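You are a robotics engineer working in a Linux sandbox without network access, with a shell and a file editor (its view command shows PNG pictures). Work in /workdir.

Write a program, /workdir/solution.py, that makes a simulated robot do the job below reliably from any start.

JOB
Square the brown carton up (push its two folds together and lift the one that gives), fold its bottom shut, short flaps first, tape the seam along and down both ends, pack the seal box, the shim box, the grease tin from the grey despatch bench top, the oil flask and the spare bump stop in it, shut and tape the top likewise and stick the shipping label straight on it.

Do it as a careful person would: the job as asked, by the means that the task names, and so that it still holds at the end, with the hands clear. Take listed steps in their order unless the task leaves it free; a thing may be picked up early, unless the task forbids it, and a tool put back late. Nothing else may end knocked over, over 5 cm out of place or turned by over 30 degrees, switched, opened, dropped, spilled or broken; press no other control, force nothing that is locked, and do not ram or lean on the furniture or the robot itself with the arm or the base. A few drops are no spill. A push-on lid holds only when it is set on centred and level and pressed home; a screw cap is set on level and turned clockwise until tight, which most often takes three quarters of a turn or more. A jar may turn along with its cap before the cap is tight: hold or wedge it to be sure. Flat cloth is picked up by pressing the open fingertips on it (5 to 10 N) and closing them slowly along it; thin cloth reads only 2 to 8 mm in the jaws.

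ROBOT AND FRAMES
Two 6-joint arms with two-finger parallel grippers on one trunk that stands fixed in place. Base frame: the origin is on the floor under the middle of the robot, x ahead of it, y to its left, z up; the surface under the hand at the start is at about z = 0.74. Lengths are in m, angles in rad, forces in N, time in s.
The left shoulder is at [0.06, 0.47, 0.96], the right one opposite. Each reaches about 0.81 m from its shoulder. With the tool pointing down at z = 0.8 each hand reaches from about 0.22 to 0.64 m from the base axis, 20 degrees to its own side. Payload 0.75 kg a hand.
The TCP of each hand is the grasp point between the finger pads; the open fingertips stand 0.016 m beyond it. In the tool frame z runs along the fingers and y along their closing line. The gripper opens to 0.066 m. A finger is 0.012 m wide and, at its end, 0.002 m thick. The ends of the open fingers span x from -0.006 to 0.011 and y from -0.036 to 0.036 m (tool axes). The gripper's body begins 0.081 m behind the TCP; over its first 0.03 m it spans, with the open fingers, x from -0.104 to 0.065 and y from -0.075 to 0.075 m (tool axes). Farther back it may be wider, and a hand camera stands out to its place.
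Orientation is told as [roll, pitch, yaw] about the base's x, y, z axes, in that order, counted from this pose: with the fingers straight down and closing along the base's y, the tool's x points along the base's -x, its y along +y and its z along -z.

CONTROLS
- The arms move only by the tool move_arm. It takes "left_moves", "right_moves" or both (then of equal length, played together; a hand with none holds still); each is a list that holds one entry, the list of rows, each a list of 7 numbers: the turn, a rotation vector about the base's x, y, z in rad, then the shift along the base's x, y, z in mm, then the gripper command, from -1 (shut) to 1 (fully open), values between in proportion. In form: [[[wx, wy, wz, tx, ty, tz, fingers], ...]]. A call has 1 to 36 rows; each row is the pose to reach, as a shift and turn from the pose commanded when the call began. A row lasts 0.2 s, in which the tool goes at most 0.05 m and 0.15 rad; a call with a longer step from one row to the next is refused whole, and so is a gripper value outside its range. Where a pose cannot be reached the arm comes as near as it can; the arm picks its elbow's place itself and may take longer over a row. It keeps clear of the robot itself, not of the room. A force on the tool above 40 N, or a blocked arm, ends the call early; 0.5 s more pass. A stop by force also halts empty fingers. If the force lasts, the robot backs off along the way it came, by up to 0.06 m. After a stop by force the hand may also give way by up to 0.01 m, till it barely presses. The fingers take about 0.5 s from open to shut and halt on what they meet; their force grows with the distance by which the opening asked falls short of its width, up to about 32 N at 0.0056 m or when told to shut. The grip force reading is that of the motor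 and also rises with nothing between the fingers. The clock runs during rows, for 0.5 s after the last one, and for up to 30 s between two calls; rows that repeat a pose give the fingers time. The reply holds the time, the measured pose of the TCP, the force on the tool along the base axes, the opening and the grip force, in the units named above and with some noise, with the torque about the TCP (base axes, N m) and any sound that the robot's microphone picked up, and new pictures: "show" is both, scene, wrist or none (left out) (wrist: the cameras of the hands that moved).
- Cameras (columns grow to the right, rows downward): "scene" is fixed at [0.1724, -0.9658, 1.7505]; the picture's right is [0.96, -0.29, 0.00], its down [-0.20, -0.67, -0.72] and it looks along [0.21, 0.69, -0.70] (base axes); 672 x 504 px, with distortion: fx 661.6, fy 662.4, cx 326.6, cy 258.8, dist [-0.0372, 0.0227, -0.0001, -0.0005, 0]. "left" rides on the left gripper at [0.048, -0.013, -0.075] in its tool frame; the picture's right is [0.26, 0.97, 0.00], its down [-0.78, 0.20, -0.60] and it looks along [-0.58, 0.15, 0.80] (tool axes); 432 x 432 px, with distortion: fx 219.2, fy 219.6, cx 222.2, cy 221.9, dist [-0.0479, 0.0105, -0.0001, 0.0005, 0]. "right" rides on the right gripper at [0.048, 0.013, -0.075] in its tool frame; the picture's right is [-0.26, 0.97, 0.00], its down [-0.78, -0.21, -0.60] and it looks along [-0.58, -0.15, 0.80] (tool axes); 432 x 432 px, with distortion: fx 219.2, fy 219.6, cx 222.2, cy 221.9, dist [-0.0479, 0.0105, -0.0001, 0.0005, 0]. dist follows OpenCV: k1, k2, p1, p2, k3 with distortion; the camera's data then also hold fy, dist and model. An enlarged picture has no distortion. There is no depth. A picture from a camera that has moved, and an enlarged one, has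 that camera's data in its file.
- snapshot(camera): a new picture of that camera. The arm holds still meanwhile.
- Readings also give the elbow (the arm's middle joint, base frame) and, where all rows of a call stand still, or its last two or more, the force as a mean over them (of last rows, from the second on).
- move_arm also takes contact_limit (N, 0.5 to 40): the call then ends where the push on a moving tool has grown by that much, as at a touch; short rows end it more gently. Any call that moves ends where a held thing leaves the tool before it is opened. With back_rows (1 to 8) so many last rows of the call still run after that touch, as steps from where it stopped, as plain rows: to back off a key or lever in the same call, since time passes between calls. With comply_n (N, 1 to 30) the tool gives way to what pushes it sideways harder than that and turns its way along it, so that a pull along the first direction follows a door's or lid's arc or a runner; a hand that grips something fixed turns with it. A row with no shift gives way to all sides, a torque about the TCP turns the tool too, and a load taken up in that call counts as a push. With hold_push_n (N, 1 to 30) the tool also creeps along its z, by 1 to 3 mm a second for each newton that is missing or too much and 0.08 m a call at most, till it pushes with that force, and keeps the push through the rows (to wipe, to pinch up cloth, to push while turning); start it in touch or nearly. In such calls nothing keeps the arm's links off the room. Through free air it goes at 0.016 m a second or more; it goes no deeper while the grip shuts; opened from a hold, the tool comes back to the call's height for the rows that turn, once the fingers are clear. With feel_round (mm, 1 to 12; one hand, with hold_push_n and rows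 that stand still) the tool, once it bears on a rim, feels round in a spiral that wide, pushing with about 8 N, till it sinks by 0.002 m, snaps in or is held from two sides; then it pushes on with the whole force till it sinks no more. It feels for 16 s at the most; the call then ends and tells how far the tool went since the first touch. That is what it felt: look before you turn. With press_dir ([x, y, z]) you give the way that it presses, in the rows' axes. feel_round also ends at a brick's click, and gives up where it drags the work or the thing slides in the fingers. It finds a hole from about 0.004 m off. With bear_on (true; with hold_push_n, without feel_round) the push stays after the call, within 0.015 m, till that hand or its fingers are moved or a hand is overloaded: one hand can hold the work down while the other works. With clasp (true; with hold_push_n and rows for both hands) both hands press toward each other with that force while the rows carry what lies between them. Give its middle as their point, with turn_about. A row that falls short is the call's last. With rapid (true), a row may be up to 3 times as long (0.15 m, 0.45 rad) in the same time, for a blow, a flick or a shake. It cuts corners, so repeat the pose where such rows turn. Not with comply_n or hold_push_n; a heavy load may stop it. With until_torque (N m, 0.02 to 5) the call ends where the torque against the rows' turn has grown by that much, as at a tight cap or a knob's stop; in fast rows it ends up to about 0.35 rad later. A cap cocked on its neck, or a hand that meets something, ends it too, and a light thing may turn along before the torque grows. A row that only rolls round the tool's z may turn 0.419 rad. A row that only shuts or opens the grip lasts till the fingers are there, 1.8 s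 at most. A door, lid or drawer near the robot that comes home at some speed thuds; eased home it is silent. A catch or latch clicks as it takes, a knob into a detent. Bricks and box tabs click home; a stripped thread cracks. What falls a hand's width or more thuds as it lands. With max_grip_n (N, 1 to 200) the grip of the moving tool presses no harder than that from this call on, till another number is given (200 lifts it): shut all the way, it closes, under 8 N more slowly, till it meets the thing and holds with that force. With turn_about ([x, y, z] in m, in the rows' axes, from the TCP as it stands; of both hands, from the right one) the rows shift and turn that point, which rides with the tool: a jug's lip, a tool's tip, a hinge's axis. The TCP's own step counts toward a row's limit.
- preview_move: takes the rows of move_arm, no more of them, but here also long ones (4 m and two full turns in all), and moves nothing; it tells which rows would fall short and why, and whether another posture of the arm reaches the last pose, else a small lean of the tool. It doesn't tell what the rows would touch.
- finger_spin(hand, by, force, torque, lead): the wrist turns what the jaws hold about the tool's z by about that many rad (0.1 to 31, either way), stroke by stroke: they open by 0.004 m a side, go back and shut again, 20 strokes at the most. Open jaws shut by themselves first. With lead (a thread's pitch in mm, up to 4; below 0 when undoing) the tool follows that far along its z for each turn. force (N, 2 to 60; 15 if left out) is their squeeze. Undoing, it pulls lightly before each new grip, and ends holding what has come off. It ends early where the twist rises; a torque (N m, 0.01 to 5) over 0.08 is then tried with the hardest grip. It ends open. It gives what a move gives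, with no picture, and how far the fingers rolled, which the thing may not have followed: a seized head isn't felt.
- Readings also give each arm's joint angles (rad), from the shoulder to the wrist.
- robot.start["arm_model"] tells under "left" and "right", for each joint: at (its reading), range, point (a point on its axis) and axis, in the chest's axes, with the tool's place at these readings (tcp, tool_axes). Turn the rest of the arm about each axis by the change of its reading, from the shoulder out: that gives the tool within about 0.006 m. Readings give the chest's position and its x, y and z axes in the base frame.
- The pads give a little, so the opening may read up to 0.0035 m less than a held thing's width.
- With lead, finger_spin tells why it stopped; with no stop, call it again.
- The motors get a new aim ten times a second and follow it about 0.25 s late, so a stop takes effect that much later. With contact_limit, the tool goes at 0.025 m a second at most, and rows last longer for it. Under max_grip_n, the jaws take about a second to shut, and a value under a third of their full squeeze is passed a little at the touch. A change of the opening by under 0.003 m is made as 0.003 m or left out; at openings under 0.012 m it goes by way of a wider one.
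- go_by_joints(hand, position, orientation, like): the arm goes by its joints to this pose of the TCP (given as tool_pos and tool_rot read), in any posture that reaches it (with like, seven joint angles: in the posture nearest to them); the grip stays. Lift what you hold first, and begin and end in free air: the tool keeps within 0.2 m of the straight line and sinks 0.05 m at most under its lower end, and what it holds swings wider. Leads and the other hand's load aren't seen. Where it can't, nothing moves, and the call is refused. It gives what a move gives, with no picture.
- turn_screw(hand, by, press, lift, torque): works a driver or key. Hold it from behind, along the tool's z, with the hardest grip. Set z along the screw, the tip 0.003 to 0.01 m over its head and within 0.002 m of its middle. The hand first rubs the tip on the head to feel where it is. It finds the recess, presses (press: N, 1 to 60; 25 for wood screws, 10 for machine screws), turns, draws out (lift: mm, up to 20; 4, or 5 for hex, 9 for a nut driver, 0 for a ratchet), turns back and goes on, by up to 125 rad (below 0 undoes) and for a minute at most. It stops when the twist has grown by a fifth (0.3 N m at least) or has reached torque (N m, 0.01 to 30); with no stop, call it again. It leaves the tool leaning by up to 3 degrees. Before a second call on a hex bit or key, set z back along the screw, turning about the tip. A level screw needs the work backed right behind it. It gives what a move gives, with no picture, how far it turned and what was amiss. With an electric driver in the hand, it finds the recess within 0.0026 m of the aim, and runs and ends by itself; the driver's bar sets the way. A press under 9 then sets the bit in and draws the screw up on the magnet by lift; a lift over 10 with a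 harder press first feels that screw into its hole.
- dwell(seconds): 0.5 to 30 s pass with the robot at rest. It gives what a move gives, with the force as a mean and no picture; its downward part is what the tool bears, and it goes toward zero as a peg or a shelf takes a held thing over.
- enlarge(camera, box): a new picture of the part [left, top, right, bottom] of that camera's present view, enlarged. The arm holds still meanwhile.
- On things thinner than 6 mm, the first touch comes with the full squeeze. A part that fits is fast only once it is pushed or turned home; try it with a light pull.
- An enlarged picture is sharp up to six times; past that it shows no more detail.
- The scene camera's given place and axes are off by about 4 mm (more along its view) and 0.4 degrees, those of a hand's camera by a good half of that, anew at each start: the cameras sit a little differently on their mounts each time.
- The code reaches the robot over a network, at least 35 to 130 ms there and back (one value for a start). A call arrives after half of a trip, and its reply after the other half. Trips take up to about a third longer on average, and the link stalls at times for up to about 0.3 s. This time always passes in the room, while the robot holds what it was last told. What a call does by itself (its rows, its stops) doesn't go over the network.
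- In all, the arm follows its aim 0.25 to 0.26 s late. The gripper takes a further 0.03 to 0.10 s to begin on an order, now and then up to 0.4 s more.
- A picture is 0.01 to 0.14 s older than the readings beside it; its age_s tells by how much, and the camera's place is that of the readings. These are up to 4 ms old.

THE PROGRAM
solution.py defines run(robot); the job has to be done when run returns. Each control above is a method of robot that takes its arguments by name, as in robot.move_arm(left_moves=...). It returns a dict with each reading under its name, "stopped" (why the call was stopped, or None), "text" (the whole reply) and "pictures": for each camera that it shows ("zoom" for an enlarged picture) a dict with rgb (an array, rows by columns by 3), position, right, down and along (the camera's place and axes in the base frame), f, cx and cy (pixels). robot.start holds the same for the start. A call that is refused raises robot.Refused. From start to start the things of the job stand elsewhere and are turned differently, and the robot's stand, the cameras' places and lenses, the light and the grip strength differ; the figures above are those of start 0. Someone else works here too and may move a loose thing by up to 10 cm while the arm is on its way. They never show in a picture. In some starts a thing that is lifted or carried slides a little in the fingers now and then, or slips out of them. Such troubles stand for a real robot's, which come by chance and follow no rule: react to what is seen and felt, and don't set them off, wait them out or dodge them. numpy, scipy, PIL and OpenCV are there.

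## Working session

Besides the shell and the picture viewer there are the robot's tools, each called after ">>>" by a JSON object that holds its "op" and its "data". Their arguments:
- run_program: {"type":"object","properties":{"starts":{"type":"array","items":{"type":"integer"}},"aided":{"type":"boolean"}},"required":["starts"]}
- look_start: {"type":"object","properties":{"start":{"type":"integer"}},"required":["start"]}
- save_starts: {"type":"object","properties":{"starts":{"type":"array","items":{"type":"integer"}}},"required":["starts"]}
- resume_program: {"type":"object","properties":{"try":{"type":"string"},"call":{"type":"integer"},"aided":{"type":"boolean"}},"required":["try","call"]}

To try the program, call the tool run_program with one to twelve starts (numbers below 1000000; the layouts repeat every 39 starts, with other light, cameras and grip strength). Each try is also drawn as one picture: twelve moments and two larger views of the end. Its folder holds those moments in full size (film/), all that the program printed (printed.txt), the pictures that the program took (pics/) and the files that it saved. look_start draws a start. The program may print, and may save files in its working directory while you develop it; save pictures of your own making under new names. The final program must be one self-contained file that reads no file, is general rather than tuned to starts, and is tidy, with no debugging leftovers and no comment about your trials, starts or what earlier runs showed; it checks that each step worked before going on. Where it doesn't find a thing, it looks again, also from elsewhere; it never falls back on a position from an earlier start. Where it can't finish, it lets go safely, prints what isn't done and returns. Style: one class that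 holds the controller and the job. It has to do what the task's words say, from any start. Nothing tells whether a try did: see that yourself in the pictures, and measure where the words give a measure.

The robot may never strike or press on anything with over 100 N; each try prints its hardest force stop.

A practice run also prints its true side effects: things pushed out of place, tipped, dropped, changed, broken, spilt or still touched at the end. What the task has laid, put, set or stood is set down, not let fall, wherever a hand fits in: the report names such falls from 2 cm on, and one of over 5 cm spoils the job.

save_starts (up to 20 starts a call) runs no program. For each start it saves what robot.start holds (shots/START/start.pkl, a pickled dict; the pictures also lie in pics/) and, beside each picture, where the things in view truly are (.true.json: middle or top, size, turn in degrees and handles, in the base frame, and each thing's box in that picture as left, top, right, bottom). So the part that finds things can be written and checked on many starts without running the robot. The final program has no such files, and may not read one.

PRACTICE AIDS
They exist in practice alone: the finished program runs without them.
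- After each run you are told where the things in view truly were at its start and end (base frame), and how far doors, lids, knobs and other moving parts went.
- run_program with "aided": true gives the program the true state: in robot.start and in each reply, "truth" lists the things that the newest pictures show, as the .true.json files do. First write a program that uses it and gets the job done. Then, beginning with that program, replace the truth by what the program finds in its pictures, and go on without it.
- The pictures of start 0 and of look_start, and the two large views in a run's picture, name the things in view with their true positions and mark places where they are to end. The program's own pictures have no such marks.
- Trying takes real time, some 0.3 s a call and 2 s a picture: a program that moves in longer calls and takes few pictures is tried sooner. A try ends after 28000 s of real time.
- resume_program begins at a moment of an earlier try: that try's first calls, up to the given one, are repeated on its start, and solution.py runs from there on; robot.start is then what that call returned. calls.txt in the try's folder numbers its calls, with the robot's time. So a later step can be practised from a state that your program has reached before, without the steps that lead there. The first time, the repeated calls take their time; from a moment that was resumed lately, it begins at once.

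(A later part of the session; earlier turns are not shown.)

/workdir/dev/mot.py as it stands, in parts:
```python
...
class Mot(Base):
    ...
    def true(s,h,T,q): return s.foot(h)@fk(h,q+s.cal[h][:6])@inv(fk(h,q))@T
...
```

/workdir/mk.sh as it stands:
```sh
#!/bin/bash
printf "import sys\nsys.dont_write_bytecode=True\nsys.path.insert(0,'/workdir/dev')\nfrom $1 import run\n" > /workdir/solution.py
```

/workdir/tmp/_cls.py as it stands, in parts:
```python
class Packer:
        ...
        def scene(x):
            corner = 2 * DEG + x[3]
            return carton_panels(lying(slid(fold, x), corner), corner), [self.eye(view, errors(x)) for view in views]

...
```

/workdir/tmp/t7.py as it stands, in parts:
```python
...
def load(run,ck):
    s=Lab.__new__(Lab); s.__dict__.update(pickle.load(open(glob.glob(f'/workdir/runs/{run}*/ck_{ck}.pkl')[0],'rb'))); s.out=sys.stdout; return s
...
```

```bash
cd /workdir; cat src/f_carton.py; echo ------; cat src/g_tape.py
```

```text
    # ------------------------------------------------------------ squaring the carton

    def left_fold(self):
        return self.carton @ inverse(lying(np.eye(4), self.corner))

    def drag_way(self):
        """The flat carton's way to the place for squaring: turning early or late, as keeps it clear of things."""
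        middle = pose([(LENGTH + WIDTH) / 2, 0, 0])
        start = self.left_fold() @ middle
        change = difference(start, self.fold_place @ middle)
        ways = [[nudged(start, change * np.repeat([share**early, share ** (1 / early)], 3)) @ inverse(middle)
                 for share in np.linspace(0, 1, 9)] for early in (1, 2, 0.5)]

        def crowding(way):
            points = np.concatenate([carton_points(lying(fold, 0), 0) for fold in way])
            return sum(np.maximum(0.015 - block_gap(self.blocks[name], points), 0).sum() for name in ("tape gun", "label", "board"))

        return min(ways, key=crowding)

    def press_along(self, **paths):
        """Presses the open fingertips on the carton and draws it along their paths, leading on by as much as the soft arms trail."""
        press = {"hold_push_n": 3}
        self.travel(grip={hand: 1 for hand in paths}, **{hand: shifted(path[0], 0.04 * Z) for hand, path in paths.items()})
        self.move(speed=0.05, free=paths, **{hand: shifted(path[0], 0.006 * Z) for hand, path in paths.items()})
        self.move(speed=0.015, rest=10, options=press, **{hand: path[0] for hand, path in paths.items()})
        first = {hand: self.offset(hand) for hand in paths}
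        self.move(speed=0.06, spin=0.3, options=press, **{hand: path[1:] for hand, path in paths.items()})
        self.move(speed=0.04, options=press, **{hand: [shifted(path[-1], (first[hand] - self.offset(hand)) * [1, 1, 0]), path[-1]]
                                                for hand, path in paths.items()})
        self.move(free=paths, **{hand: self.raised(hand, 0.06) for hand in paths})

    def drag(self):
        """Slides the flat carton to the place for squaring, with both hands if the left one reaches it."""
        for allowed in (0.015, 0.015, 0.02, 0.035):
            if np.abs(difference(self.left_fold(), self.fold_place) * [1, 1, 0, 0, 0, 0.2]).max() < allowed:
                return
            way, spots = self.drag_way(), {"left": 0.07, "right": 0.33}
            if room("left", [shifted(on_blank("left", fold, 0.07), z * Z) for fold in way for z in (0.04, 0)]) < 0.1:
                spots = {"right": 0.21}
                self.withdraw("left")
            self.press_along(**{hand: [on_blank(hand, fold, x) for fold in way] for hand, x in spots.items()})
            self.note_carton(lying(way[-1], self.corner), self.corner, self.flaps)
            self.locate(corner=0.02, flaps=0.01)
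        raise Trouble("the flat carton could not be slid to its place")

    def open_blank(self, extra):
        """Pushes the two folds together and lifts the right one, until the walls stay a little open."""
        fold = self.left_fold()

        def folds(degrees, stop, push, lift):
            dip = np.interp(degrees, [30, 70], [73, 51]) * DEG
            return dict(left=at_left_fold(fold, stop, lift - 0.004, dip), right=at_right_fold(fold, degrees * DEG, push, lift))

        self.travel(grip={"left": 1, "right": 1}, **folds(0, -0.012, -0.012, 0.06))
        self.move(free=SIDE, **folds(0, -0.012, -0.012, 0.012))
        self.settle(*SIDE)
        self.move(speed=0.015, **folds(0, -0.012, -0.012, 0.0015))
        self.move(speed=0.03, **folds(0, 0.01, 0.012 + extra, 0.0015))
        flat = self.span()
        for degrees, push in ((6, 0.018), (12, 0.022), (20, 0.022), (30, 0.022)):
            self.move(speed=0.05, **folds(degrees, 0.009, push + extra, 0))
        opened = self.span() < flat - 0.008
        for degrees, push in ((45, 0.012), (60, 0.008), (75, 0.008)) if opened else ():
            self.move(speed=0.05, **folds(degrees, 0.008, push, 0))
        end = 25 * opened
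        self.move(speed=0.07, **folds(end, 0.002, 0, 0.002))
        self.move(speed=0.1, free=SIDE, **folds(end, -0.02, -0.04, 0.03))
        self.note_carton(lying(fold, (2 + 16 * opened) * DEG), (2 + 16 * opened) * DEG, self.flaps)
        self.locate(corner=0.2, flaps=0.02)

    def overbend(self):
        """Pushes the walls over, well past square, so that they spring back to about square."""
        fold, rest, dip = self.left_fold(), self.corner / DEG, 51 * DEG

        def arc(start, end):
            return [hooked(fold, degrees * DEG, np.interp(degrees, [70, 95, 137], [0.006, 0.004, 0]),
                           np.interp(degrees, [30, 70, 88], [0.003, 0, -0.012])) for degrees in np.linspace(start, end, 8)[1:]]

        self.travel(grip={"left": 1, "right": 1}, left=at_left_fold(fold, -0.02, 0.04, dip), right=hooked(fold, self.corner, -0.02, 0.05))
        self.move(free=SIDE, left=at_left_fold(fold, -0.012, 0.008, dip), right=hooked(fold, self.corner, -0.02))
        self.move(speed=0.015, left=[at_left_fold(fold, x, 0, dip) for x in (-0.008, 0.002)],
                  right=[hooked(fold, self.corner, push) for push in (-0.01, 0.004)])
        self.move(speed=0.08, right=arc(rest, 92))
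        self.move(free=["left"], left=[at_left_fold(fold, x, z, dip) for x, z in ((-0.02, 0.008), (-0.07, 0.08), (-0.14, 0.18))])
        self.move(speed=0.06, right=arc(92, 137))
        self.call("dwell", seconds=10)
        self.move(speed=0.08, right=[hooked(fold, degrees * DEG, 0, np.interp(degrees, [90, 137], [0.012, -0.004]))
                                     for degrees in np.linspace(130, 90, 7)])
        self.move(free=["right"], right=hooked(fold, 90 * DEG, -0.05, 0.07))
        self.note_carton(lying(fold, 80 * DEG), 80 * DEG, self.flaps)
        self.locate(corner=0.25, flaps=0.02)

    def square(self):
        for extra in (0, 0.002, 0.005, 0.008, 0.01):
            if self.corner < 10 * DEG:
                self.drag()
                self.open_blank(extra)
            if 10 * DEG <= self.corner < 68 * DEG:
                self.overbend()
            if self.corner >= 68 * DEG:
                return
        raise Trouble("the carton does not stay square")

    # ------------------------------------------------------------ carrying the carton between both hands

    def clasping(self, hand, way, spot):
        """The hand's roll and tilts along the carton's way that keep it best within reach and clear of things."""
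        tilts, best = np.linspace(-28, 28, 17) * DEG, (np.inf,)
        blocks = [block for name, block in self.blocks.items() if name != "carton"]
        for roll in (1, -1):
            costs, paths, before = np.zeros(len(tilts)), [[] for _ in tilts], None
            for k, frame in enumerate(way):
                gap = 0.025 if k in (0, len(way) - 1) else 0.0
                joints, margins = map(np.array, zip(*[joints_for(hand, at_end_wall(hand, frame, spot, tilt, gap, roll)) for tilt in tilts]))
                middles, radii = map(np.array, zip(*[arm_balls(hand, angles) for angles in joints]))
                clear = np.min([block_gap(block, middles) - radii for block in blocks], axis=(0, 2))
                own = block_gap(carton_block(frame, np.pi / 2, self.flaps), middles + gap * SIDE[hand] * frame[:3, 0]) - radii
                steps = np.zeros((len(tilts), len(tilts))) if before is None else ((joints[:, None] - before) ** 2).sum(axis=2)
                steps = steps**2 + costs + 20 * (tilts[:, None] - tilts) ** 2
                costs = steps.min(axis=1) + 100 * np.maximum(0.3 - margins, 0) ** 2 + 2e4 * np.maximum(0.025 - clear, 0) ** 2
                costs += 0.05 * tilts**4
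                costs += 5e4 * np.maximum(0.006 - own[radii > 0.015].reshape(len(tilts), -1).min(axis=1), 0) ** 2
                paths, before = [paths[j] + [tilt] for j, tilt in zip(steps.argmin(axis=1), tilts)], joints
            best = min(best, (costs.min(), roll, paths[costs.argmin()]))
        return best[1:]

    def carry(self, way, spot):
        """Takes the carton along the way, clasped at three points of its end walls: by the open right and the shut left hand."""
        grips = {hand: self.clasping(hand, way, spot) for hand in SIDE}
        skew, clasp = 1 / np.tan(self.corner), dict(hold_push_n=7, clasp=True)

        def hands(part, gap=0.0):
            return {hand: np.array([at_end_wall(hand, frame, spot + skew * spot[1] * X, tilt, gap + 0.002 + 0.033 * abs(skew), roll)
                                    for frame, tilt in zip(way, tilts)])[part] for hand, (roll, tilts) in grips.items()}

        def check():
            if abs(self.span() - LENGTH - 0.015) > 0.025:
                raise Trouble("the carton is not between the hands")

        self.travel(grip={"left": -1, "right": 1}, **hands(0, 0.022))
        self.move(free=SIDE, **hands(0, 0.008))
        self.move(speed=0.02, rest=0, **hands(0))
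        self.move(rest=15, options=clasp, **hands(0))
        check()
        self.move(speed=0.1, spin=0.5, rest=0, options=clasp, **hands(slice(1, -1)))
        self.move(speed=0.02, options=clasp, **hands(-1))
        check()
        self.move(speed=0.06, free=SIDE, **hands(-1, 0.03))

    def stand_up(self):
        """Stands the squared carton on its top flaps."""
        way, spot = standing_up(self.carton)
        self.carry(way, spot)
        self.note_carton(way[-1], (self.corner + np.pi / 2) / 2, self.flaps)
        self.locate(corner=0.15)

    def tow(self, way):
        """Draws the open carton over the bench by one of its long flaps."""
        angle = self.flaps[0]
        self.travel(grip={"left": 1, "right": 1}, **{hand: round_flap(hand, way[0], angle, 0.065) for hand in SIDE})
        self.move(speed=0.08, free=SIDE, **{hand: round_flap(hand, way[0], angle) for hand in SIDE})
        self.move(grip={"left": -1, "right": -1}, rest=6, options={"max_grip_n": 12})
        self.move(speed=0.06, spin=0.3, **{hand: [round_flap(hand, frame, angle) for frame in way[1:]] for hand in SIDE})
        self.move(grip={"left": 0, "right": 0}, rest=3)
        self.move(free=SIDE, **{hand: self.back_off(hand, 0.065) for hand in SIDE})

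    def shift(self, place, within=0.015):
        """Slides the standing carton to a place on the bench, unless it is near enough."""
        for _ in range(3):
            place = shifted(place, (self.carton[2, 3] - place[2, 3]) * Z)
            if np.abs(difference(self.carton, place) * [1, 1, 0, 0, 0, 0.15]).max() < within:
                return
            way = [blend(self.carton, place, share) for share in np.linspace(0, 1, 7)]
            if self.flaps[0] > 1:
                self.press_along(**{hand: [on_lid(hand, frame) for frame in way] for hand in SIDE})
            else:
                self.tow(way)
            self.note_carton(place, self.corner, self.flaps)
            self.locate()
        raise Trouble("the carton could not be set at its place")

    def turn_over(self):
        """Turns the carton from its open flaps onto its taped bottom."""
        self.carry(*turning_over(self.carton, self.pack_place))
        self.note_carton(self.pack_place, np.pi / 2, np.r_[OPEN, SHUT])
        self.locate(corner=0.03, flaps=0.1)
        self.shift(self.pack_place)

    # ------------------------------------------------------------ folding the flaps

    def fold_short_flaps(self):
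        """Holds both short flaps far down in the carton for a while, so that they spring back to about level."""
        begin = min(self.flaps[1], self.flaps[3], 60 * DEG) / DEG

        def hands(angles, press=0.0):
            return {hand: [on_short_flap(hand, self.carton, degrees, press) for degrees in angles] for hand in SIDE}

        self.travel(grip={"left": -1, "right": -1}, **{hand: path[0] for hand, path in hands([begin], -0.025).items()})
        self.move(free=SIDE, **hands([begin], -0.012))
        self.move(speed=0.06, **hands(np.linspace(begin, 162, 16)))
        self.call("dwell", seconds=12)
        self.move(speed=0.08, **hands(np.linspace(150, 70, 7)))
        self.move(free=SIDE, **{hand: self.raised(hand, 0.08) for hand in SIDE})
        self.flaps[[1, 3]] = 87 * DEG
        self.locate(flaps=[0.05, 0.02, 0.05, 0.02])

    def fold_long_flaps(self):
        """Folds both long flaps down and leaves the left hand holding them."""
        carton, begin = self.carton, min(self.flaps[0], self.flaps[2]) / DEG

        def hands(angles, press):
            return {hand: [on_long_flap(hand, carton, degrees, press) for degrees in angles] for hand in SIDE}

        self.travel(grip={"left": 1, "right": -1}, **{hand: path[0] for hand, path in hands([begin], -0.025).items()})
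        self.move(free=SIDE, **hands([begin], -0.012))
        self.move(speed=0.03, **hands(np.linspace(begin, max(begin, 45), 5), 0.004))
        self.move(speed=0.035, **hands(np.linspace(max(begin, 45), 90, 6), 0.004))
        self.move(speed=0.03, left=on_long_flap("left", carton, 90, 0.012))
        self.move(free=["right"], right=[self.back_off("right", 0.04), shifted(self.back_off("right", 0.1), 0.03 * Z)])
        self.flaps[[0, 2]] = 45 * DEG
        if (self.tool("left") - on_long_flap("left", carton, 90))[2, 3] > 0.012:
            raise Trouble("the long flaps do not lie flat")
        self.note_carton(carton, self.corner, np.r_[SHUT, self.flaps[4:]])
------

    # ------------------------------------------------------------ taping

    def take_gun(self):
        def choose(place):
            blocks = self.around("tape gun")
            return max((gun_grasp(lean) for lean in (40, 35, 30, 25, 20)), key=lambda grasp: self.merit("right", place @ grasp, blocks))

        self.spot("tape gun")
        self.pick("tape gun", "right", choose, 200)
        self.gun_picked = self.places["tape gun"] @ inverse(self.held["right"][1])
        if not self.holds("right"):
            self.release("right", 0.02)
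            raise Trouble("the tape gun was not gripped")
        self.move(speed=0.08, free=["right"], right=self.raised("right", 0.2))
        self.held["right"] = "tape gun", inverse(gun_grasp(46))

    def sight_gun(self):
        """Holds the tape gun over the carton's far end, and sees how it has come to sit in the fingers."""
        for x, z in ((0.16, 0.105), (0.13, 0.095), (0.18, 0.12)):
            grasp = inverse(self.held["right"][1])
            self.travel(right=leaned("right", gun_frame(self.carton, x, z, 90) @ grasp))
            views, tool = [self.picture("left"), self.picture("scene")], self.tool("right")
            x, share = fit_shape(views, [self.eye(view) for view in views], lambda x: tape_boxes(tool @ inverse(nudged(grasp, x))),
                                 ("tape", "red"), [0.008, 0.002, 0.005, 0.01, 0.25, 0.01])
            if share > 0.5:
                self.held["right"] = "tape gun", inverse(nudged(grasp, x))
                return share
        raise Trouble("the tape gun was not seen in the hand")

    def return_gun(self):
        """Lays the tape gun back; its head comes down first and turns it level in the fingers."""
        self.travel(right=leaned("right", shifted(self.gun_picked, 0.12 * Z)))
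        self.move(free=["right"], right=shifted(self.gun_picked, 0.06 * Z))
        self.move(speed=0.03, right=self.gun_picked)
        self.held["right"] = "tape gun", inverse(self.gun_picked) @ self.places["tape gun"]
        self.release("right", 0.022)
        self.move(free=["right"], right=[self.back_off("right", 0.025), shifted(self.back_off("right", 0.025), 0.12 * Z)])

    def roll(self, *stations, speed=0.04):
        """Takes the gun's roller through stations (x, z, dip, push along x, push along z) of the carton; gives where it got to."""
        gun = self.held["right"][1]
        self.move(speed=speed, right=[pressed("right", gun_frame(self.carton, x + 0.001 * along, z + 0.0005 * up, dip) @ inverse(gun),
                                              self.carton[:3, :3] @ [along, 0, up], apply(gun, ROLLER))
                                      for x, z, dip, along, up in stations])
        return apply(inverse(self.carton) @ self.tool("right") @ gun, ROLLER)

    def tape_far_end(self):
        """Rolls the tape up the far end, feeling for the edge, and on to the top."""
        self.move(speed=0.04, left=on_long_flap("left", self.carton, 90, 0.028))
        self.roll((AT_END + 0.022, AT_TOP + 0.025, 90, 0, 0), (AT_END + 0.018, 0, 90, 0, 0), speed=0.08)
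        self.rest_free(["right"])
        self.roll((AT_END + 0.005, 0, 90, 0, 0), (AT_END, 0, 90, -5, 0), speed=0.025)
        wall = self.roll((AT_END, 0.045, 90, -5.5, 0))[0]
        for z in np.arange(-0.004, 0.03, 0.005):
            x = self.roll((AT_END, AT_TOP + z, 90, -5.5, 0), speed=0.03)[0]
            if x < wall - 0.01:
                break
        else:
            raise Trouble("the roller did not get over the far edge")
        if self.roll((x - 0.005, AT_TOP, 88, -3, -7), (0.04, AT_TOP, 80, -1, -9))[0] > 0.075:
            raise Trouble("the roller does not run along the seam")

    def tape_near_end(self):
        """Rolls the tape on along the seam and down the near end, and cuts it there."""
        level = self.roll((-0.03, AT_TOP, 60, -1, -8), (-0.08, AT_TOP, 36, -1, -8), (-0.1, AT_TOP, 35, -1, -8))[2]
        for x in np.arange(-0.12, -0.165, -0.005):
            x, _, z = self.roll((x, AT_TOP, 35, -1, -7), speed=0.03)
            if z < level - 0.01:
                break
        else:
            raise Trouble("the roller did not get over the near edge")
        self.roll((x, 0.038, 35, 1.5, 0), (x + 0.003, 0.036, 35, 7, 0), speed=0.03)
        self.roll((x + 0.003, 0, 35, 7, 0))
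        self.roll((x + 0.003, 0, 56, 4, 0))
        self.roll((-0.16, 0, 56, 0, 0), (-0.17, 0.12, 56, 0, 0), speed=0.06)
        self.rest_free(["right"])

    def run_tape(self):
        """Tapes the seam and both ends, while the left hand holds the carton: astride the seam, then beside it."""
        carton = self.carton
        self.tape_far_end()
        lifted = on_long_flap("left", carton, 90, -0.012)
        self.move(speed=0.06, free=["left"], left=[lifted, shifted(lifted, carton[:3, :3] @ [-0.02, 0, 0.028])])
        self.move(free=["left"], left=beside_seam(carton, -0.025))
        self.move(speed=0.05, left=beside_seam(carton, 0.024))
        self.tape_near_end()
        self.move(speed=0.06, free=["left"], left=[beside_seam(carton, -0.012), leaned("left", shifted(beside_seam(carton, 0), 0.08 * Z + 0.05 * carton[:3, 1]))])
```

```bash
cd /workdir; cat dev/j.py; echo -----; cat dev/lab.py; echo ----; cat cfg.sh log.sh res.sh
```

```text
from lab import *
import traceback,functools
CFG=json.load(open('/workdir/dev/cfg.json'))
TN={'label':'shipping label','tape gun':'red tape gun'}
def where(e): return [f'{x.name}' for x in traceback.extract_tb(e.__traceback__) if '_cls' in x.filename][-5:]
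class J(Lab):
    verbose=False
    def call(s,name,**k):
        r=Packer.call(s,name,**k); s.n+=1; s.take(r); s.raw=r
        ex=[l[:200] for l in r['text'].split('\n') if not l.startswith(('time_s','left_','right_','chest','left joints','right joints','taken','stops so')) and name!='enlarge']
        if ex: s.p('text',*ex)
        if name=='move_arm':
            F={h:np.linalg.norm(r[h+'_force']) for h in SIDE}
            who=[x.name for x in traceback.extract_stack() if '_cls' in x.filename and x.name not in('move','play','swing','roll','call')][-1]
            if (s.verbose and who!='travel') or max(F.values())>24: s.st(' ',who,f'{s.span():.4f}')
            if who in CFG.get('film',[]): s.film()
        return r
    def move(s,**k):
        who=[x.name for x in traceback.extract_stack() if '_cls' in x.filename and x.name not in('roll',)][-1]
        P={h:np.reshape(k[h],(-1,4,4)) for h in SIDE if h in k}; n=max([1]+[len(p) for p in P.values()]); st=CFG.get('split',{}).get(who)
        if not st or n==1: return super().move(**k)
        for i in range(0,n,st): super().move(**{**k,**{h:p[i:i+st] for h,p in P.items()},'free':k.get('free',()) if i+st>=n else ()})
    def film(s):
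        P=s.carton[:3,3]; r=CFG.get('r',.24); keep=dict(s.state); s.truth={}
        if not hasattr(s,'sc'): s.sc={k:v for k,v in s.robot.snapshot(camera='scene')['pictures']['scene'].items() if k not in('rgb','truth')}; s.n+=1
        q=apply(inverse(camera_pose(s.sc)),P); u=q[:2]/q[2]*s.sc['f']+[s.sc['cx'],s.sc['cy']]; w=r/q[2]*s.sc['f']; u=np.clip(u,w,[672-w,504-w])
        s.call('enlarge',camera='scene',box=[int(a) for a in np.r_[u-w,u+w]]); C,th,f=s.tell('   film',())
        if C is not None: s.p('      tips',*[(apply(inverse(C)@s.tool(h),FINGERTIP)*1e3).round(0) for h in SIDE])
    def locate(s,*a,**k):
        before=s.carton; s.truth={k:v for k,v in s.truth.items() if not any(w in k for w in('wall','flap','carton'))}; s.tag='locate'
        try: share=super().locate(*a,**k)
        finally:
            C,th,f=s.true_carton(); s.tag=''
            if C is not None:
                if C[:3,2]@s.carton[:3,2]<0: C=C@pose(axes=rot(X*np.pi)); f=f[[6,5,4,7,2,1,0,3]]; th=np.pi-th
                d=difference(C,s.carton)*[1e3,1e3,1e3,57.3,57.3,57.3]; m=difference(before,s.carton)*[1e3,1e3,1e3,57.3,57.3,57.3]
                s.p('locate',s.carton[:2,3],f'{bearing(s.carton[:,0])/DEG:.0f} err',d.round(0)[[0,1,2,5]],'moved',m.round(0)[[0,1,5]],f'th {s.corner/DEG:.0f}/{th/DEG:.0f}',(s.flaps[:4]/DEG).round(0).astype(int),(f/DEG).round(0).astype(int))
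        s.p(f'  share {share:.2f}'); return share
    def find_near(s,name,views,*a):
        P=super().find_near(name,views,*a); t=s.truth.get(TN.get(name,name))
        if P is None: s.p('find',name,'NONE',t and t['centre'])
        elif t: s.p('find',name,P[:2,3],f'{bearing(P[:,0])/DEG:.0f} err',((P[:2,3]-t['centre'][:2])*1e3).round(0),f"{wrap(bearing(P[:,0])/DEG-t['yaw']-90*(name=='label'),180):.0f}" if 'tin' not in name and 'bump' not in name else '',f"tilt {t['tilt']}" if t['tilt'] else '')
        return P
    def recover(s,e):
        s.p('RECOVER',e,where(e)); s.st()
        if CFG.get('fatal'): raise KeyboardInterrupt
        return super().recover(e)
    def plan(s):
        t=time.time(); super().plan(); f=lambda P:f'({P[0,3]:.2f},{P[1,3]:.2f},{bearing(P[:,0])/DEG:.0f})'
        s.p('plan',f(s.fold_place),f(s.work_place),f(s.pack_place),f'edges {s.near_edge:.2f} {s.left_edge:.2f} t {time.time()-t:.1f}',[n for n in SLOTS if not s.ready(n,s.places[n])])
    def set_down(s,hand,place):
        s.p('set_down',hand,s.held[hand][0],place[:2,3]); return super().set_down(hand,place)
    def gun_true(s,guess):
        t=s.truth['red tape gun']; hb=np.array([.1535,.0625,.029])
        def res(x):
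            G=nudged(guess,x); R=G[:3,:3]
            return np.r_[(apply(G,[0,0,.029])-t['centre'])*1e3,(apply(G,[-.094,-.0165,.029])-t['handles'][0])*1e3,np.degrees(np.arccos(np.clip(R[2,2],-1,1)))-t['tilt'],
              np.degrees(wrap(np.arctan2(R[1,0],R[0,0])-DEG*t['yaw']))*np.hypot(R[0,0],R[1,0]),(2*np.abs(R[2])@hb-np.diff(t['foot_top_z'])[0])*500,x[3:]]
        return nudged(guess,least_squares(res,np.zeros(6)).x)
    def gun_note(s,tag):
        if 'red tape gun' in s.fresh:
            G=s.gun_true(s.tool('right')@s.held['right'][1]); g=inverse(G)@s.tool('right')
            s.p(tag,'gun in hand',(difference(gun_grasp(52,-.043,.022),g)*[1e3,1e3,1e3,57.3,57.3,57.3]).round(1)); return inverse(g)
    def sight_gun(s):
        s.tag='gun'
        try: share=super().sight_gun()
        finally: s.tag=''
        g=inverse(s.held['right'][1]); T=s.tool('right')@s.held['right'][1]; e=''
        if 'red tape gun' in s.truth: G=s.gun_true(T); e=((apply(T,ROLLER)-apply(G,ROLLER))@s.carton[:3,:3]*1e3).round(0),(rotvec(T@inverse(G))@s.carton[:3,:3]/DEG).round(0)
        s.p(f'sight {share:.2f}',(difference(gun_grasp(40),g)*[1e3,1e3,1e3,57.3,57.3,57.3]).round(1),'err',e)
    def roll(s,*st,**k):
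        r=super().roll(*st,**k)
        if CFG.get('rolls'): s.p('  roll',np.round(st[-1],3),'->',(r*1e3).round(0),f"o{s.opening('right'):.4f}")
        return r
    def steps(s):
        S=super().steps(); k=[x[0] for x in S].index('square'); return S[:k]+[('drag',s.drag)]+S[k:]
if CFG.get('patch'): exec(compile(open(f"/workdir/dev/{CFG['patch']}.py").read(),'patch_cls','exec'))
def run(robot):
    res=CFG.get('resume'); s=J(robot,resume=res); go=not res; s.verbose=False
    try:
        for name,step,*a in s.steps():
            if go:
                s.verbose=name in CFG.get('verbose',[]); t=time.time(); s.attempt(step,*a); s.ck(name); s.p(f'  real {time.time()-t:.0f}')
                if name==CFG.get('stop'): break
            go=go or name==res[1]
        s.withdraw(*SIDE); s.p('END')
    except Trouble as e: s.p('TROUBLE',e,where(e)); s.st()
    except KeyboardInterrupt: pass
    except Exception: s.p(traceback.format_exc()[-1500:])
    s.save()
-----
"""dev wrapper round src/*: logging, truth, checkpoints"""
from scipy.optimize import least_squares
import glob,pickle,os,sys,json,time
for _f in sorted(glob.glob('/workdir/src/*.py')):
    if os.path.basename(_f)[0] in 'ab': exec(compile(open(_f).read(),_f,'exec'))
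_fs=[f for f in sorted(glob.glob('/workdir/src/*.py')) if os.path.basename(f)[0] not in 'abz']
_t=''.join(open(f).read() for f in _fs); open('/workdir/tmp/_cls.py','w').write(_t); exec(compile(_t,'/workdir/tmp/_cls.py','exec'))
np.set_printoptions(precision=3,suppress=True,linewidth=200)
WALLS=('front','right','back','left')
NOSAVE=('robot','out','views','raw')
class Lab(Packer):
    def __init__(s,robot,resume=None):
        s.robot=robot; s.out=open('log.txt','w'); s.views=[]
        if resume:
            s.__dict__.update(pickle.load(open(glob.glob(f'/workdir/runs/{resume[0]}*/ck_{resume[1]}.pkl')[0],'rb'))); s.state.update(robot.start); return
        super().__init__(robot); s.n=0; s.truth={}; s.true_flaps=np.zeros(8); s.take(robot.start)
    def dry(s): return 'Fake' in str(s.robot)
    def p(s,*a): print(f'[{s.n} {s.state.get("time_s"):.0f}]',*a,file=s.out,flush=True)
    def take(s,r):
        s.fresh={t['name'].replace('brown carton ','').replace('brown ',''):t for t in r.get('truth',[]) or []}; s.truth.update(s.fresh)
    def call(s,name,**k):
        r=super().call(name,**k); s.n+=1; s.take(r); s.raw=r
        ex=[l[:160] for l in r['text'].split('\n') if not l.startswith(('time_s','left_','right_','chest','left joints','right joints','taken','stops so')) and name!='enlarge']
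        if ex: s.p('text',ex)
        return r
    def picture(s,camera,box=None):
        v=super().picture(camera,box); v['n']=s.n
        s.views.append(dict(n=s.n,camera=camera,box=box,picture=next(iter(s.raw['pictures'].values())),state={k:a for k,a in s.state.items() if k not in('pictures','text','truth')},truth=s.fresh,tag=getattr(s,'tag',''))); return v
    def st(s,*a,hands=SIDE):
        s.p(*a,*[f"{h[0].upper()} {s.tool(h)[:3,3]} e{((s.tool(h)-s.goal[h])[:3,3]*1e3).round(0)} F{np.round(s.state[h+'_force']).astype(int)} o{s.state[h+'_opening']:.4f}" for h in hands])
    def true_carton(s):
        """frame with z to the bottom flaps, corner angle, flaps (bottom, top)"""
        T=s.truth; th=[T[w]['now'] if w!='back wall' else 180-T[w]['now'] for w in('left wall','right wall','back wall') if w in T]; th=np.mean(th)*DEG if th else np.pi/2
        names=['carton','right wall','back wall','left wall']+[f'{w} {e} flap' for e in('bottom','top') for w in WALLS]
        for k,n in enumerate(names[4:]):
            if n in T: s.true_flaps[k]=T[n]['now']*DEG
        M=carton_panels(np.eye(4),th,s.true_flaps)[0]; K=[k for k,n in enumerate(names) if n in T]
        if len(K)<3: return None,th,s.true_flaps
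        A=M[K]; B=np.array([T[names[k]]['centre'] for k in K]); R=Rotation.align_vectors(B-B.mean(0),A-A.mean(0))[0].as_matrix()
        return pose(B.mean(0)-R@A.mean(0),R),th,s.true_flaps.copy()
    def tell(s,tag='',cams=('scene',)):
        if cams: s.truth={}
        for c in cams: s.picture(c)
        C,th,f=s.true_carton(); T=s.truth; fl=' '.join(e[0]+'['+' '.join(f"{T[f'{w} {e} flap']['now']:.0f}" if f'{w} {e} flap' in T else '?' for w in WALLS)+']' for e in('bottom','top'))
        s.p(tag,*(() if C is None else ('TRUE',C[:3,3],f'{bearing(C[:3,0])/DEG:.1f}','z',C[:3,2].round(2))),f'th{th/DEG:.0f}',fl); return C,th,f
    def ck(s,name):
        s.call('dwell',seconds=0.5); d={k:v for k,v in s.__dict__.items() if k not in NOSAVE}; d['state']={k:v for k,v in s.state.items() if k!='pictures'}
        pickle.dump(d,open(f'ck_{name}.pkl','wb')); s.p('CK',name,s.n)
    def save(s): pickle.dump(dict(views=s.views,**{k:v for k,v in s.__dict__.items() if k in('errors','grey','mount','fold')}),open('views.pkl','wb'))
class Replay(Lab):
    """offline access to the pictures of a run"""
    def __init__(s,run):
        s.dir=glob.glob(f'/workdir/runs/{run}')[0]; d=pickle.load(open(s.dir+'/views.pkl','rb')); s.saved=d.pop('views'); s.__dict__.update(d); s.n=0; s.out=sys.stdout; s.truth={}; s.true_flaps=np.zeros(8)
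        for v in s.saved: s.truth.update(v['truth'])
    def call(s,name,**k): return dict(pictures={'x':s.cur['picture']})
    def get(s,v):
        s.cur=v; s.state=v['state']; w=Packer.picture(s,v['camera']); w.update(n=v['n'],raw=v,tag=v['tag'],level=s.grey[v['camera']]); return w
def rgb_of(view):
    p=view['raw']['picture']; L=view['lens']
    return cv2.undistort(p['rgb'],L+np.diag([0,p['fy']-p['f'],0]),np.array(p['dist'],float),None,L) if 'dist' in p else p['rgb'].copy()
def sheet(ims,cols,path='/workdir/tmp/m1.png',scale=1.):
    ims=[cv2.resize(i,None,fx=scale,fy=scale,interpolation=cv2.INTER_AREA) for i in ims]
    h=max(i.shape[0] for i in ims); w=max(i.shape[1] for i in ims); M=np.zeros((h*-(-len(ims)//cols),w*cols,3),np.uint8)
    for k,i in enumerate(ims): M[k//cols*h:k//cols*h+i.shape[0],k%cols*w:k%cols*w+i.shape[1]]=i if i.ndim==3 else i[...,None]
    cv2.imwrite(path,M[...,::-1])
def overlay(s,view,boxes):
    im=rgb_of(view); im[view['known']<.5]=im[view['known']<.5]//2+np.uint8([0,0,70])
    if boxes is not None:
        w,sp,px,n=outline(view,s.eye(view),boxes); o=warm_edges(view,px,n,2.)
        for u,k in zip(px,o): cv2.circle(im,np.round(u).astype(int).tolist(),1,(0,255,0) if np.isfinite(k) else (255,0,255),-1)
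    return im
----
#!/bin/bash
echo "$1" > /workdir/dev/cfg.json; /workdir/mk.sh j
#!/bin/bash
# log.sh run [tail] [exclude-pattern]
for d in /workdir/runs/$1*; do echo "== $(basename $d)"; cut -c1-210 $d/log.txt | grep -vE "${3:-share|real}" | tail -${2:-40}; done
#!/bin/bash
# res.sh pattern start stop step cols scale
cd /workdir; R=$(ls -d runs/* | sort -V | tail -1); cut -c1-230 $R/log.txt | grep -v 'stops so far' | tail -${N:-60}; [ -n "$1" ] && python3 dev/m.py $(basename $R) "$@"; true
```

```bash
cd /workdir; ./log.sh 070 40; ls runs/070_start0 runs/070_start0/film; cat runs/070_start0/calls.txt | tail -30 | cut -c1-150
```

```text
== 070_start0
[294 534] locate [ 0.387 -0.082] -35 err [ 6. -4.  1. -1.] moved [ 6. -0.  2.] th 89/88 [90 90 90 90] [90 93 90 92  1  0  0  0]
[296 540]   press_along 0.2061 L [ 0.295 -0.017  0.954] e[-1.  2. -2.] F[ 0 -1  4] o0.0659 R [ 0.47  -0.142  0.955] e[ 0. -0. -0.] F[3 1 5] o0.0655
[297 543]   press_along 0.2013 L [ 0.297 -0.021  0.943] e[ 1. -2. -6.] F[-2  4  7] o0.0659 R [ 0.471 -0.139  0.946] e[ 2.  3. -3.] F[3 1 6] o0.0655
[298 546]   press_along 0.1842 L [0.328 0.061 0.941] e[ -5. -18.  -8.] F[-9  3  9] o0.0659 R [ 0.366 -0.128  0.945] e[10.  3. -4.] F[9 3 8] o0.0651
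[299 548]   press_along 0.1855 L [0.341 0.074 0.942] e[ 8. -6. -7.] F[-7  9  7] o0.0659 R [ 0.357 -0.12   0.945] e[ 1. 12. -5.] F[-5 -6  6] o0.0655
[300 550]   press_along 0.1910 L [0.338 0.076 0.995] e[  5.  -4. -14.] F[ 1  0 -5] o0.0659 R [ 0.354 -0.123  0.996] e[ -3.   8. -13.] F[-1  0 -6] o0.0655
[304 551] locate [ 0.348 -0.038] -80 err [ 4. -5.  1. -1.] moved [ 2. -8.  3.] th 88/88 [90 90 91 90] [90 92 90 92  1  0  0  0]
[305 553] CK back 305
[308 562]   carry 0.2718 L [0.322 0.112 0.86 ] e[1. 0. 0.] F[-4  4  4] o0.0000 R [ 0.375 -0.187  0.857] e[ 0.  1. -0.] F[-7 -3  4] o0.0655
[309 562]    film TRUE [ 0.344 -0.033  0.875] -79.1 z [-0.  0.  1.] th88 b[90 92 90 92] t[? -0 ? -0]
[309 562]       tips [-131.    6.  -19.] [141.   1. -20.]
[310 563]   carry 0.2569 L [0.323 0.104 0.86 ] e[ 0. -0.  0.] F[-4  4  3] o0.0000 R [ 0.375 -0.18   0.857] e[ 2. -0. -0.] F[ 6  1 -5] o0.0655
[311 563]    film TRUE [ 0.344 -0.033  0.875] -79.1 z [-0.  0.  1.] th88 b[90 92 90 92] t[? -0 ? -0]
[311 563]       tips [-123.    6.  -19.] [134.   3. -20.]
[312 567]   carry 0.2519 L [0.331 0.101 0.855] e[ 8. -3. -5.] F[-5 12  5] o0.0000 R [ 0.38  -0.179  0.857] e[ 6.  1. -1.] F[ 3 -7 -2] o0.0659
[313 567]    film TRUE [ 0.35  -0.035  0.875] -79.2 z [0. 0. 1.] th88 b[90 92 90 92] t[? -0 ? -0]
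[313 567]       tips [-121.    8.  -24.] [131.   3. -20.]
[314 574]   carry 0.2519 L [0.349 0.109 0.93 ] e[21. -2. 91.] F[ 1 14  2] o0.0000 R [ 0.378 -0.171  0.933] e[14.  1. 97.] F[  4 -13   3] o0.0659
[315 574]    film TRUE [ 0.37  -0.029  0.895] -87.8 z [-0.03 -0.1  -0.99] th88 b[? 90 90 90] t[? -0 6 -0]
[315 574]       tips [-122.   14.  -38.] [129.  -2. -20.]
[316 576]   carry 0.2513 L [0.343 0.105 0.84 ] e[15. -6.  1.] F[-7 16 12] o0.0000 R [ 0.374 -0.172  0.835] e[11. -0. -1.] F[ -5 -14   4] o0.0655
[317 576]    film TRUE [ 0.365 -0.028  0.793] -87.3 z [-0.  0. -1.] th88 b[? 90 90 90] t[? -0 5 -0]
[317 576]       tips [-121.   14.  -37.] [130.  -2. -35.]
[318 578]   carry 0.2523 L [0.344 0.104 0.84 ] e[15. -7. 15.] F[-4 14 20] o0.0000 R [ 0.371 -0.174  0.82 ] e[ 8. -2. -2.] F[-5 -9  5] o0.0655
[319 578]    film TRUE [ 0.366 -0.029  0.793] -87.0 z [-0. -0. -1.] th88 b[? 90 90 90] t[? -0 5 -0]
[319 578]       tips [-121.   13.  -38.] [130.   2. -20.]
[320 579]   carry 0.2995 L [0.326 0.131 0.824] e[  1. -10.   0.] F[ 5 -4 -7] o0.0000 R [ 0.367 -0.193  0.822] e[-0.  8.  0.] F[ 7  3 -9] o0.0655
[321 579]    film TRUE [ 0.366 -0.026  0.793] -86.7 z [-0. -0. -1.] th88 b[? 90 90 90] t[? -0 5 -0]
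[321 579]       tips [-146.   29.  -22.] [153.   9. -22.]
[327 586] locate [ 0.372 -0.032] -87 err [ 6. -6.  2. -0.] moved [26. -2. -4.] th 93/92 [ 0 -1 -1  2] [ 5  0 -1  0 90 90 90 90]
[330 592]   tow 0.1759 L [0.287 0.053 0.938] e[13. -7. 38.] F[-9 18 30] o0.0655 R [ 0.283 -0.132  0.9  ] e[-1.  0.  0.] F[2 1 4] o0.0655
[331 592] text stopped in row 3 (left hand): the force on the tool passed its limit at 49 N (the readings are from after the stop); the commanded pose is now the measured one
[331 592]   tow 0.1754 L [0.29  0.052 0.937] e[16. -7. 37.] F[-1  0  2] o0.0593 R [ 0.283 -0.132  0.899] e[-2.  0. -1.] F[0 1 0] o0.0538
[331 592] RECOVER a move was stopped (stopped in row 3 (left hand): the force on the tool passed its limit at 49 N (the readings are from after the stop); the commanded pose is now the measured one) ['turn_over
[331 592] L [0.29  0.052 0.937] e[0. 0. 0.] F[-1  0  2] o0.0593 R [ 0.283 -0.132  0.899] e[0. 0. 0.] F[0 1 0] o0.0538
runs/070_start0:
calls.txt
ck_back.pkl
film
film.png
log.txt
pics
printed.txt
solution.py
views.pkl

runs/070_start0/film:
00_527s.png
01_527s.png
02_535s.png
03_535s.png
04_551s.png
05_551s.png
06_581s.png
07_581s.png
08_586s.png
09_586s.png
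10_593s.png
11_593s.png
302 551.3 s snapshot
303 551.4 s snapshot
304 551.5 s snapshot
305 553.3 s dwell
306 559.1 s move_arm
307 560.7 s move_arm
308 561.7 s move_arm
309 561.8 s enlarge
310 562.7 s move_arm
311 562.8 s enlarge
312 566.6 s move_arm
313 566.7 s enlarge
314 574.5 s move_arm
315 574.6 s enlarge
316 576.2 s move_arm
317 576.3 s enlarge
318 577.9 s move_arm
319 577.9 s enlarge
320 579.3 s move_arm
321 579.4 s enlarge
322 581.1 s move_arm
323 584.3 s move_arm
324 585.5 s move_arm
325 585.5 s snapshot
326 585.6 s snapshot
327 585.7 s snapshot
328 588.6 s move_arm
329 589.7 s move_arm
330 591.5 s move_arm
331 592.5 s move_arm
```

View /workdir/start0/pics/000_scene.png

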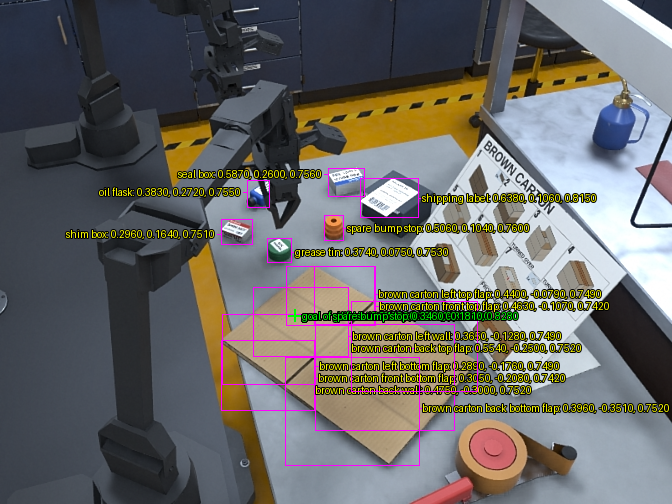

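View /workdir/runs/070_start0/film.png

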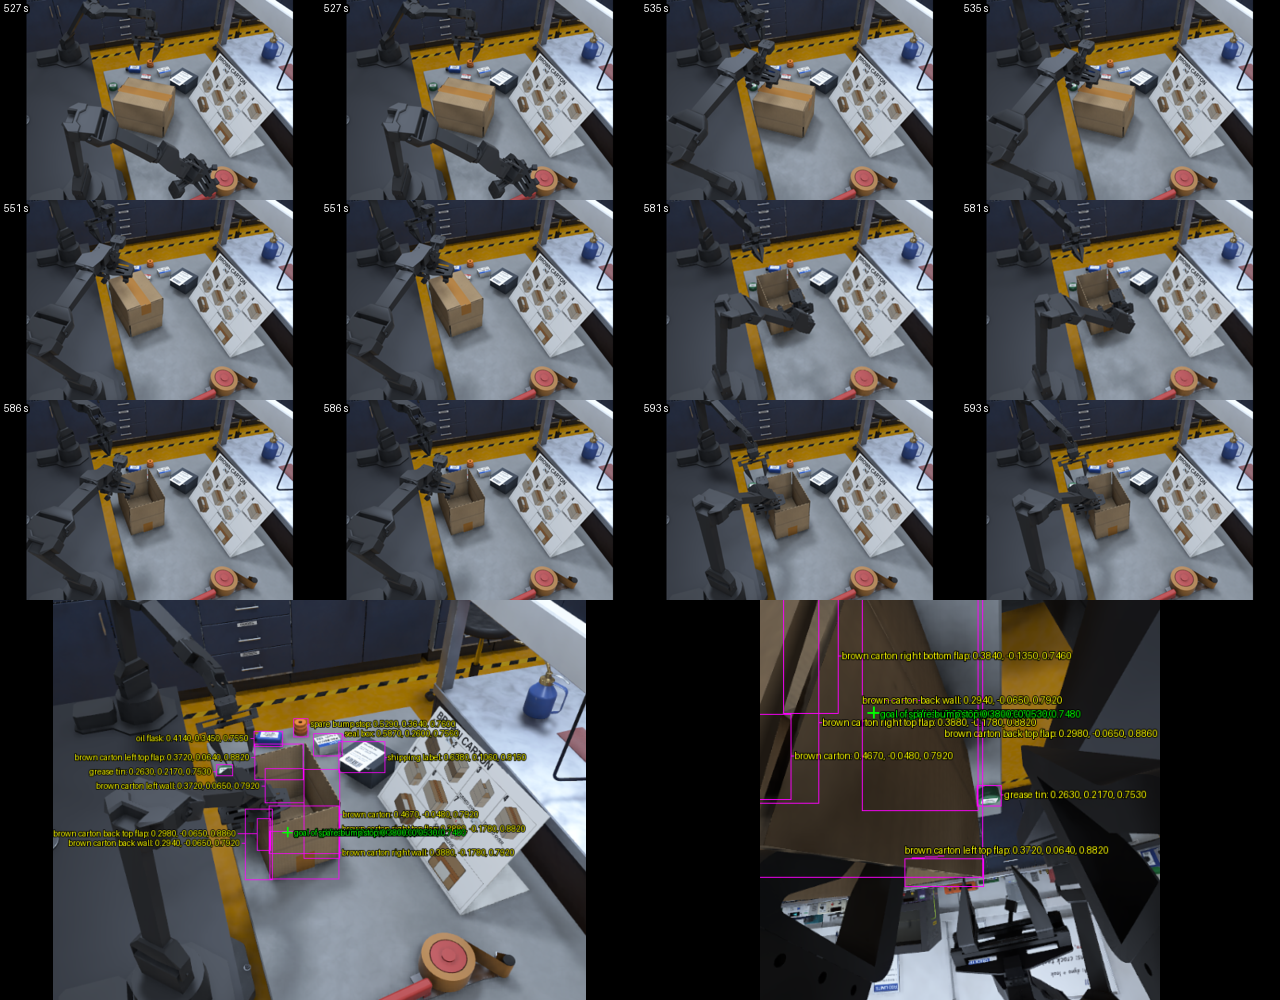

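```bash
cd /workdir; grep -h "short1\|locate" runs/065_start0/log.txt | head -8 | cut -c1-200; python3 - <<'E'
import json,glob
t=json.load(open(glob.glob('shots/0/pics/*scene.true.json')[0] if glob.glob('shots/0/pics/*scene.true.json') else glob.glob('shots/0/**/*scene*.true.json',recursive=True)[0]))
for x in (t if isinstance(t,list) else t.get('things',t)):
    if 'carton' not in x['name']: print(x)
E
ls runs/058_start0/pics | head -100 | tr '\n' ' '
```

```text
[210 373] locate [ 0.377 -0.053] -85 err [ 7. -5. -0. -0.] moved [0. 1. 0.] th 88/88 [-3 87  0 87] [ -2 104  -2 103   0   0   0   0]
[211 375] CK short1 211
[224 395] locate [ 0.35  -0.119] -36 err [ 5. -5.  0. -0.] moved [-26. -39.   2.] th 88/88 [-4 87 -2 87] [-1 95 -1 95  1  0  0  0]
[237 417] locate [ 0.381 -0.082] -37 err [ 5. -5. -0. -0.] moved [ 5. -2.  1.] th 88/88 [-4 86 -2 87] [-1 93 -1 93  1  0  1  0]
{'name': 'seal box', 'centre': [0.587, 0.26, 0.756], 'size': [0.075, 0.05, 0.032], 'yaw': -176.0, 'tilt': 0, 'foot_top_z': [0.74, 0.772], 'box': [328, 168, 364, 196]}
{'name': 'shim box', 'centre': [0.296, 0.164, 0.751], 'size': [0.055, 0.04, 0.022], 'yaw': -44.0, 'tilt': 0, 'foot_top_z': [0.74, 0.762], 'box': [221, 219, 252, 244]}
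{'name': 'grease tin', 'centre': [0.374, 0.075, 0.753], 'size': [0.051, 0.051, 0.026], 'yaw': -70.0, 'tilt': 0, 'foot_top_z': [0.74, 0.766], 'box': [267, 238, 291, 262]}
{'name': 'oil flask', 'centre': [0.383, 0.272, 0.755], 'size': [0.094, 0.044, 0.03], 'yaw': -150.0, 'tilt': 0, 'foot_top_z': [0.74, 0.77], 'box': [247, 180, 269, 207]}
{'name': 'spare bump stop', 'centre': [0.506, 0.104, 0.76], 'size': [0.044, 0.044, 0.04], 'yaw': -136.0, 'tilt': 0, 'foot_top_z': [0.74, 0.78], 'box': [324, 215, 343, 240]}
{'name': 'shipping label', 'centre': [0.638, 0.106, 0.815], 'size': [0.076, 0.114, 0.0], 'yaw': -61.0, 'tilt': 0, 'foot_top_z': [0.814, 0.816], 'box': [360, 178, 418, 217]}
000_left.json 000_left.png 000_right.json 000_right.png 000_scene.json 000_scene.png 002_right.json 002_right.png 005_right.json 005_right.png 008_left.json 008_left.png 011_left.json 011_left.png 013_left.json 013_left.png 015_scene.json 015_scene.png 018_right.json 018_right.png 020_right.json 020_right.png 023_right.json 023_right.png 026_right.json 026_right.png 029_right.json 029_right.png 032_right.json 032_right.png 034_right.json 034_right.png 038_left.json 038_left.png 041_left.json 041_left.png 045_left.json 045_left.png 049_left.json 049_left.png 053_left.json 053_left.png 056_left.json 056_left.png 058_left.json 058_left.png 063_left.json 063_left.png 067_left.json 067_left.png 072_left.json 072_left.png 081_left.json 081_left.png 085_left.json 085_left.png 090_left.json 090_left.png 099_left.json 099_left.png 103_left.json 103_left.png 107_left.json 107_left.png 118_left.json 118_left.png 121_left.json 121_left.png 126_left.json 126_left.png 145_left.json 145_left.png 146_right.json 146_right.png 147_scene.json 147_scene.png 155_left.json 155_left.png 156_right.json 156_right.png 157_scene.json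 157_scene.png 166_left.json 166_left.png 167_right.json 167_right.png 168_scene.json 168_scene.png 186_left.json 186_left.png 187_right.json 187_right.png 188_scene.json 188_scene.png 200_left.json 200_left.png 201_right.json 201_right.png 202_scene.json 202_scene.png 
```

```bash
cd /workdir; python3 - <<'E'
import cv2,numpy as np
ims=[cv2.imread(f'runs/058_start0/pics/{n}_left.png') for n in ('063','067','072','081','085','090')]
cv2.imwrite('tmp/m1.png',np.vstack([np.hstack(ims[:3]),np.hstack(ims[3:])]))
E
```

```text
(no output)
```

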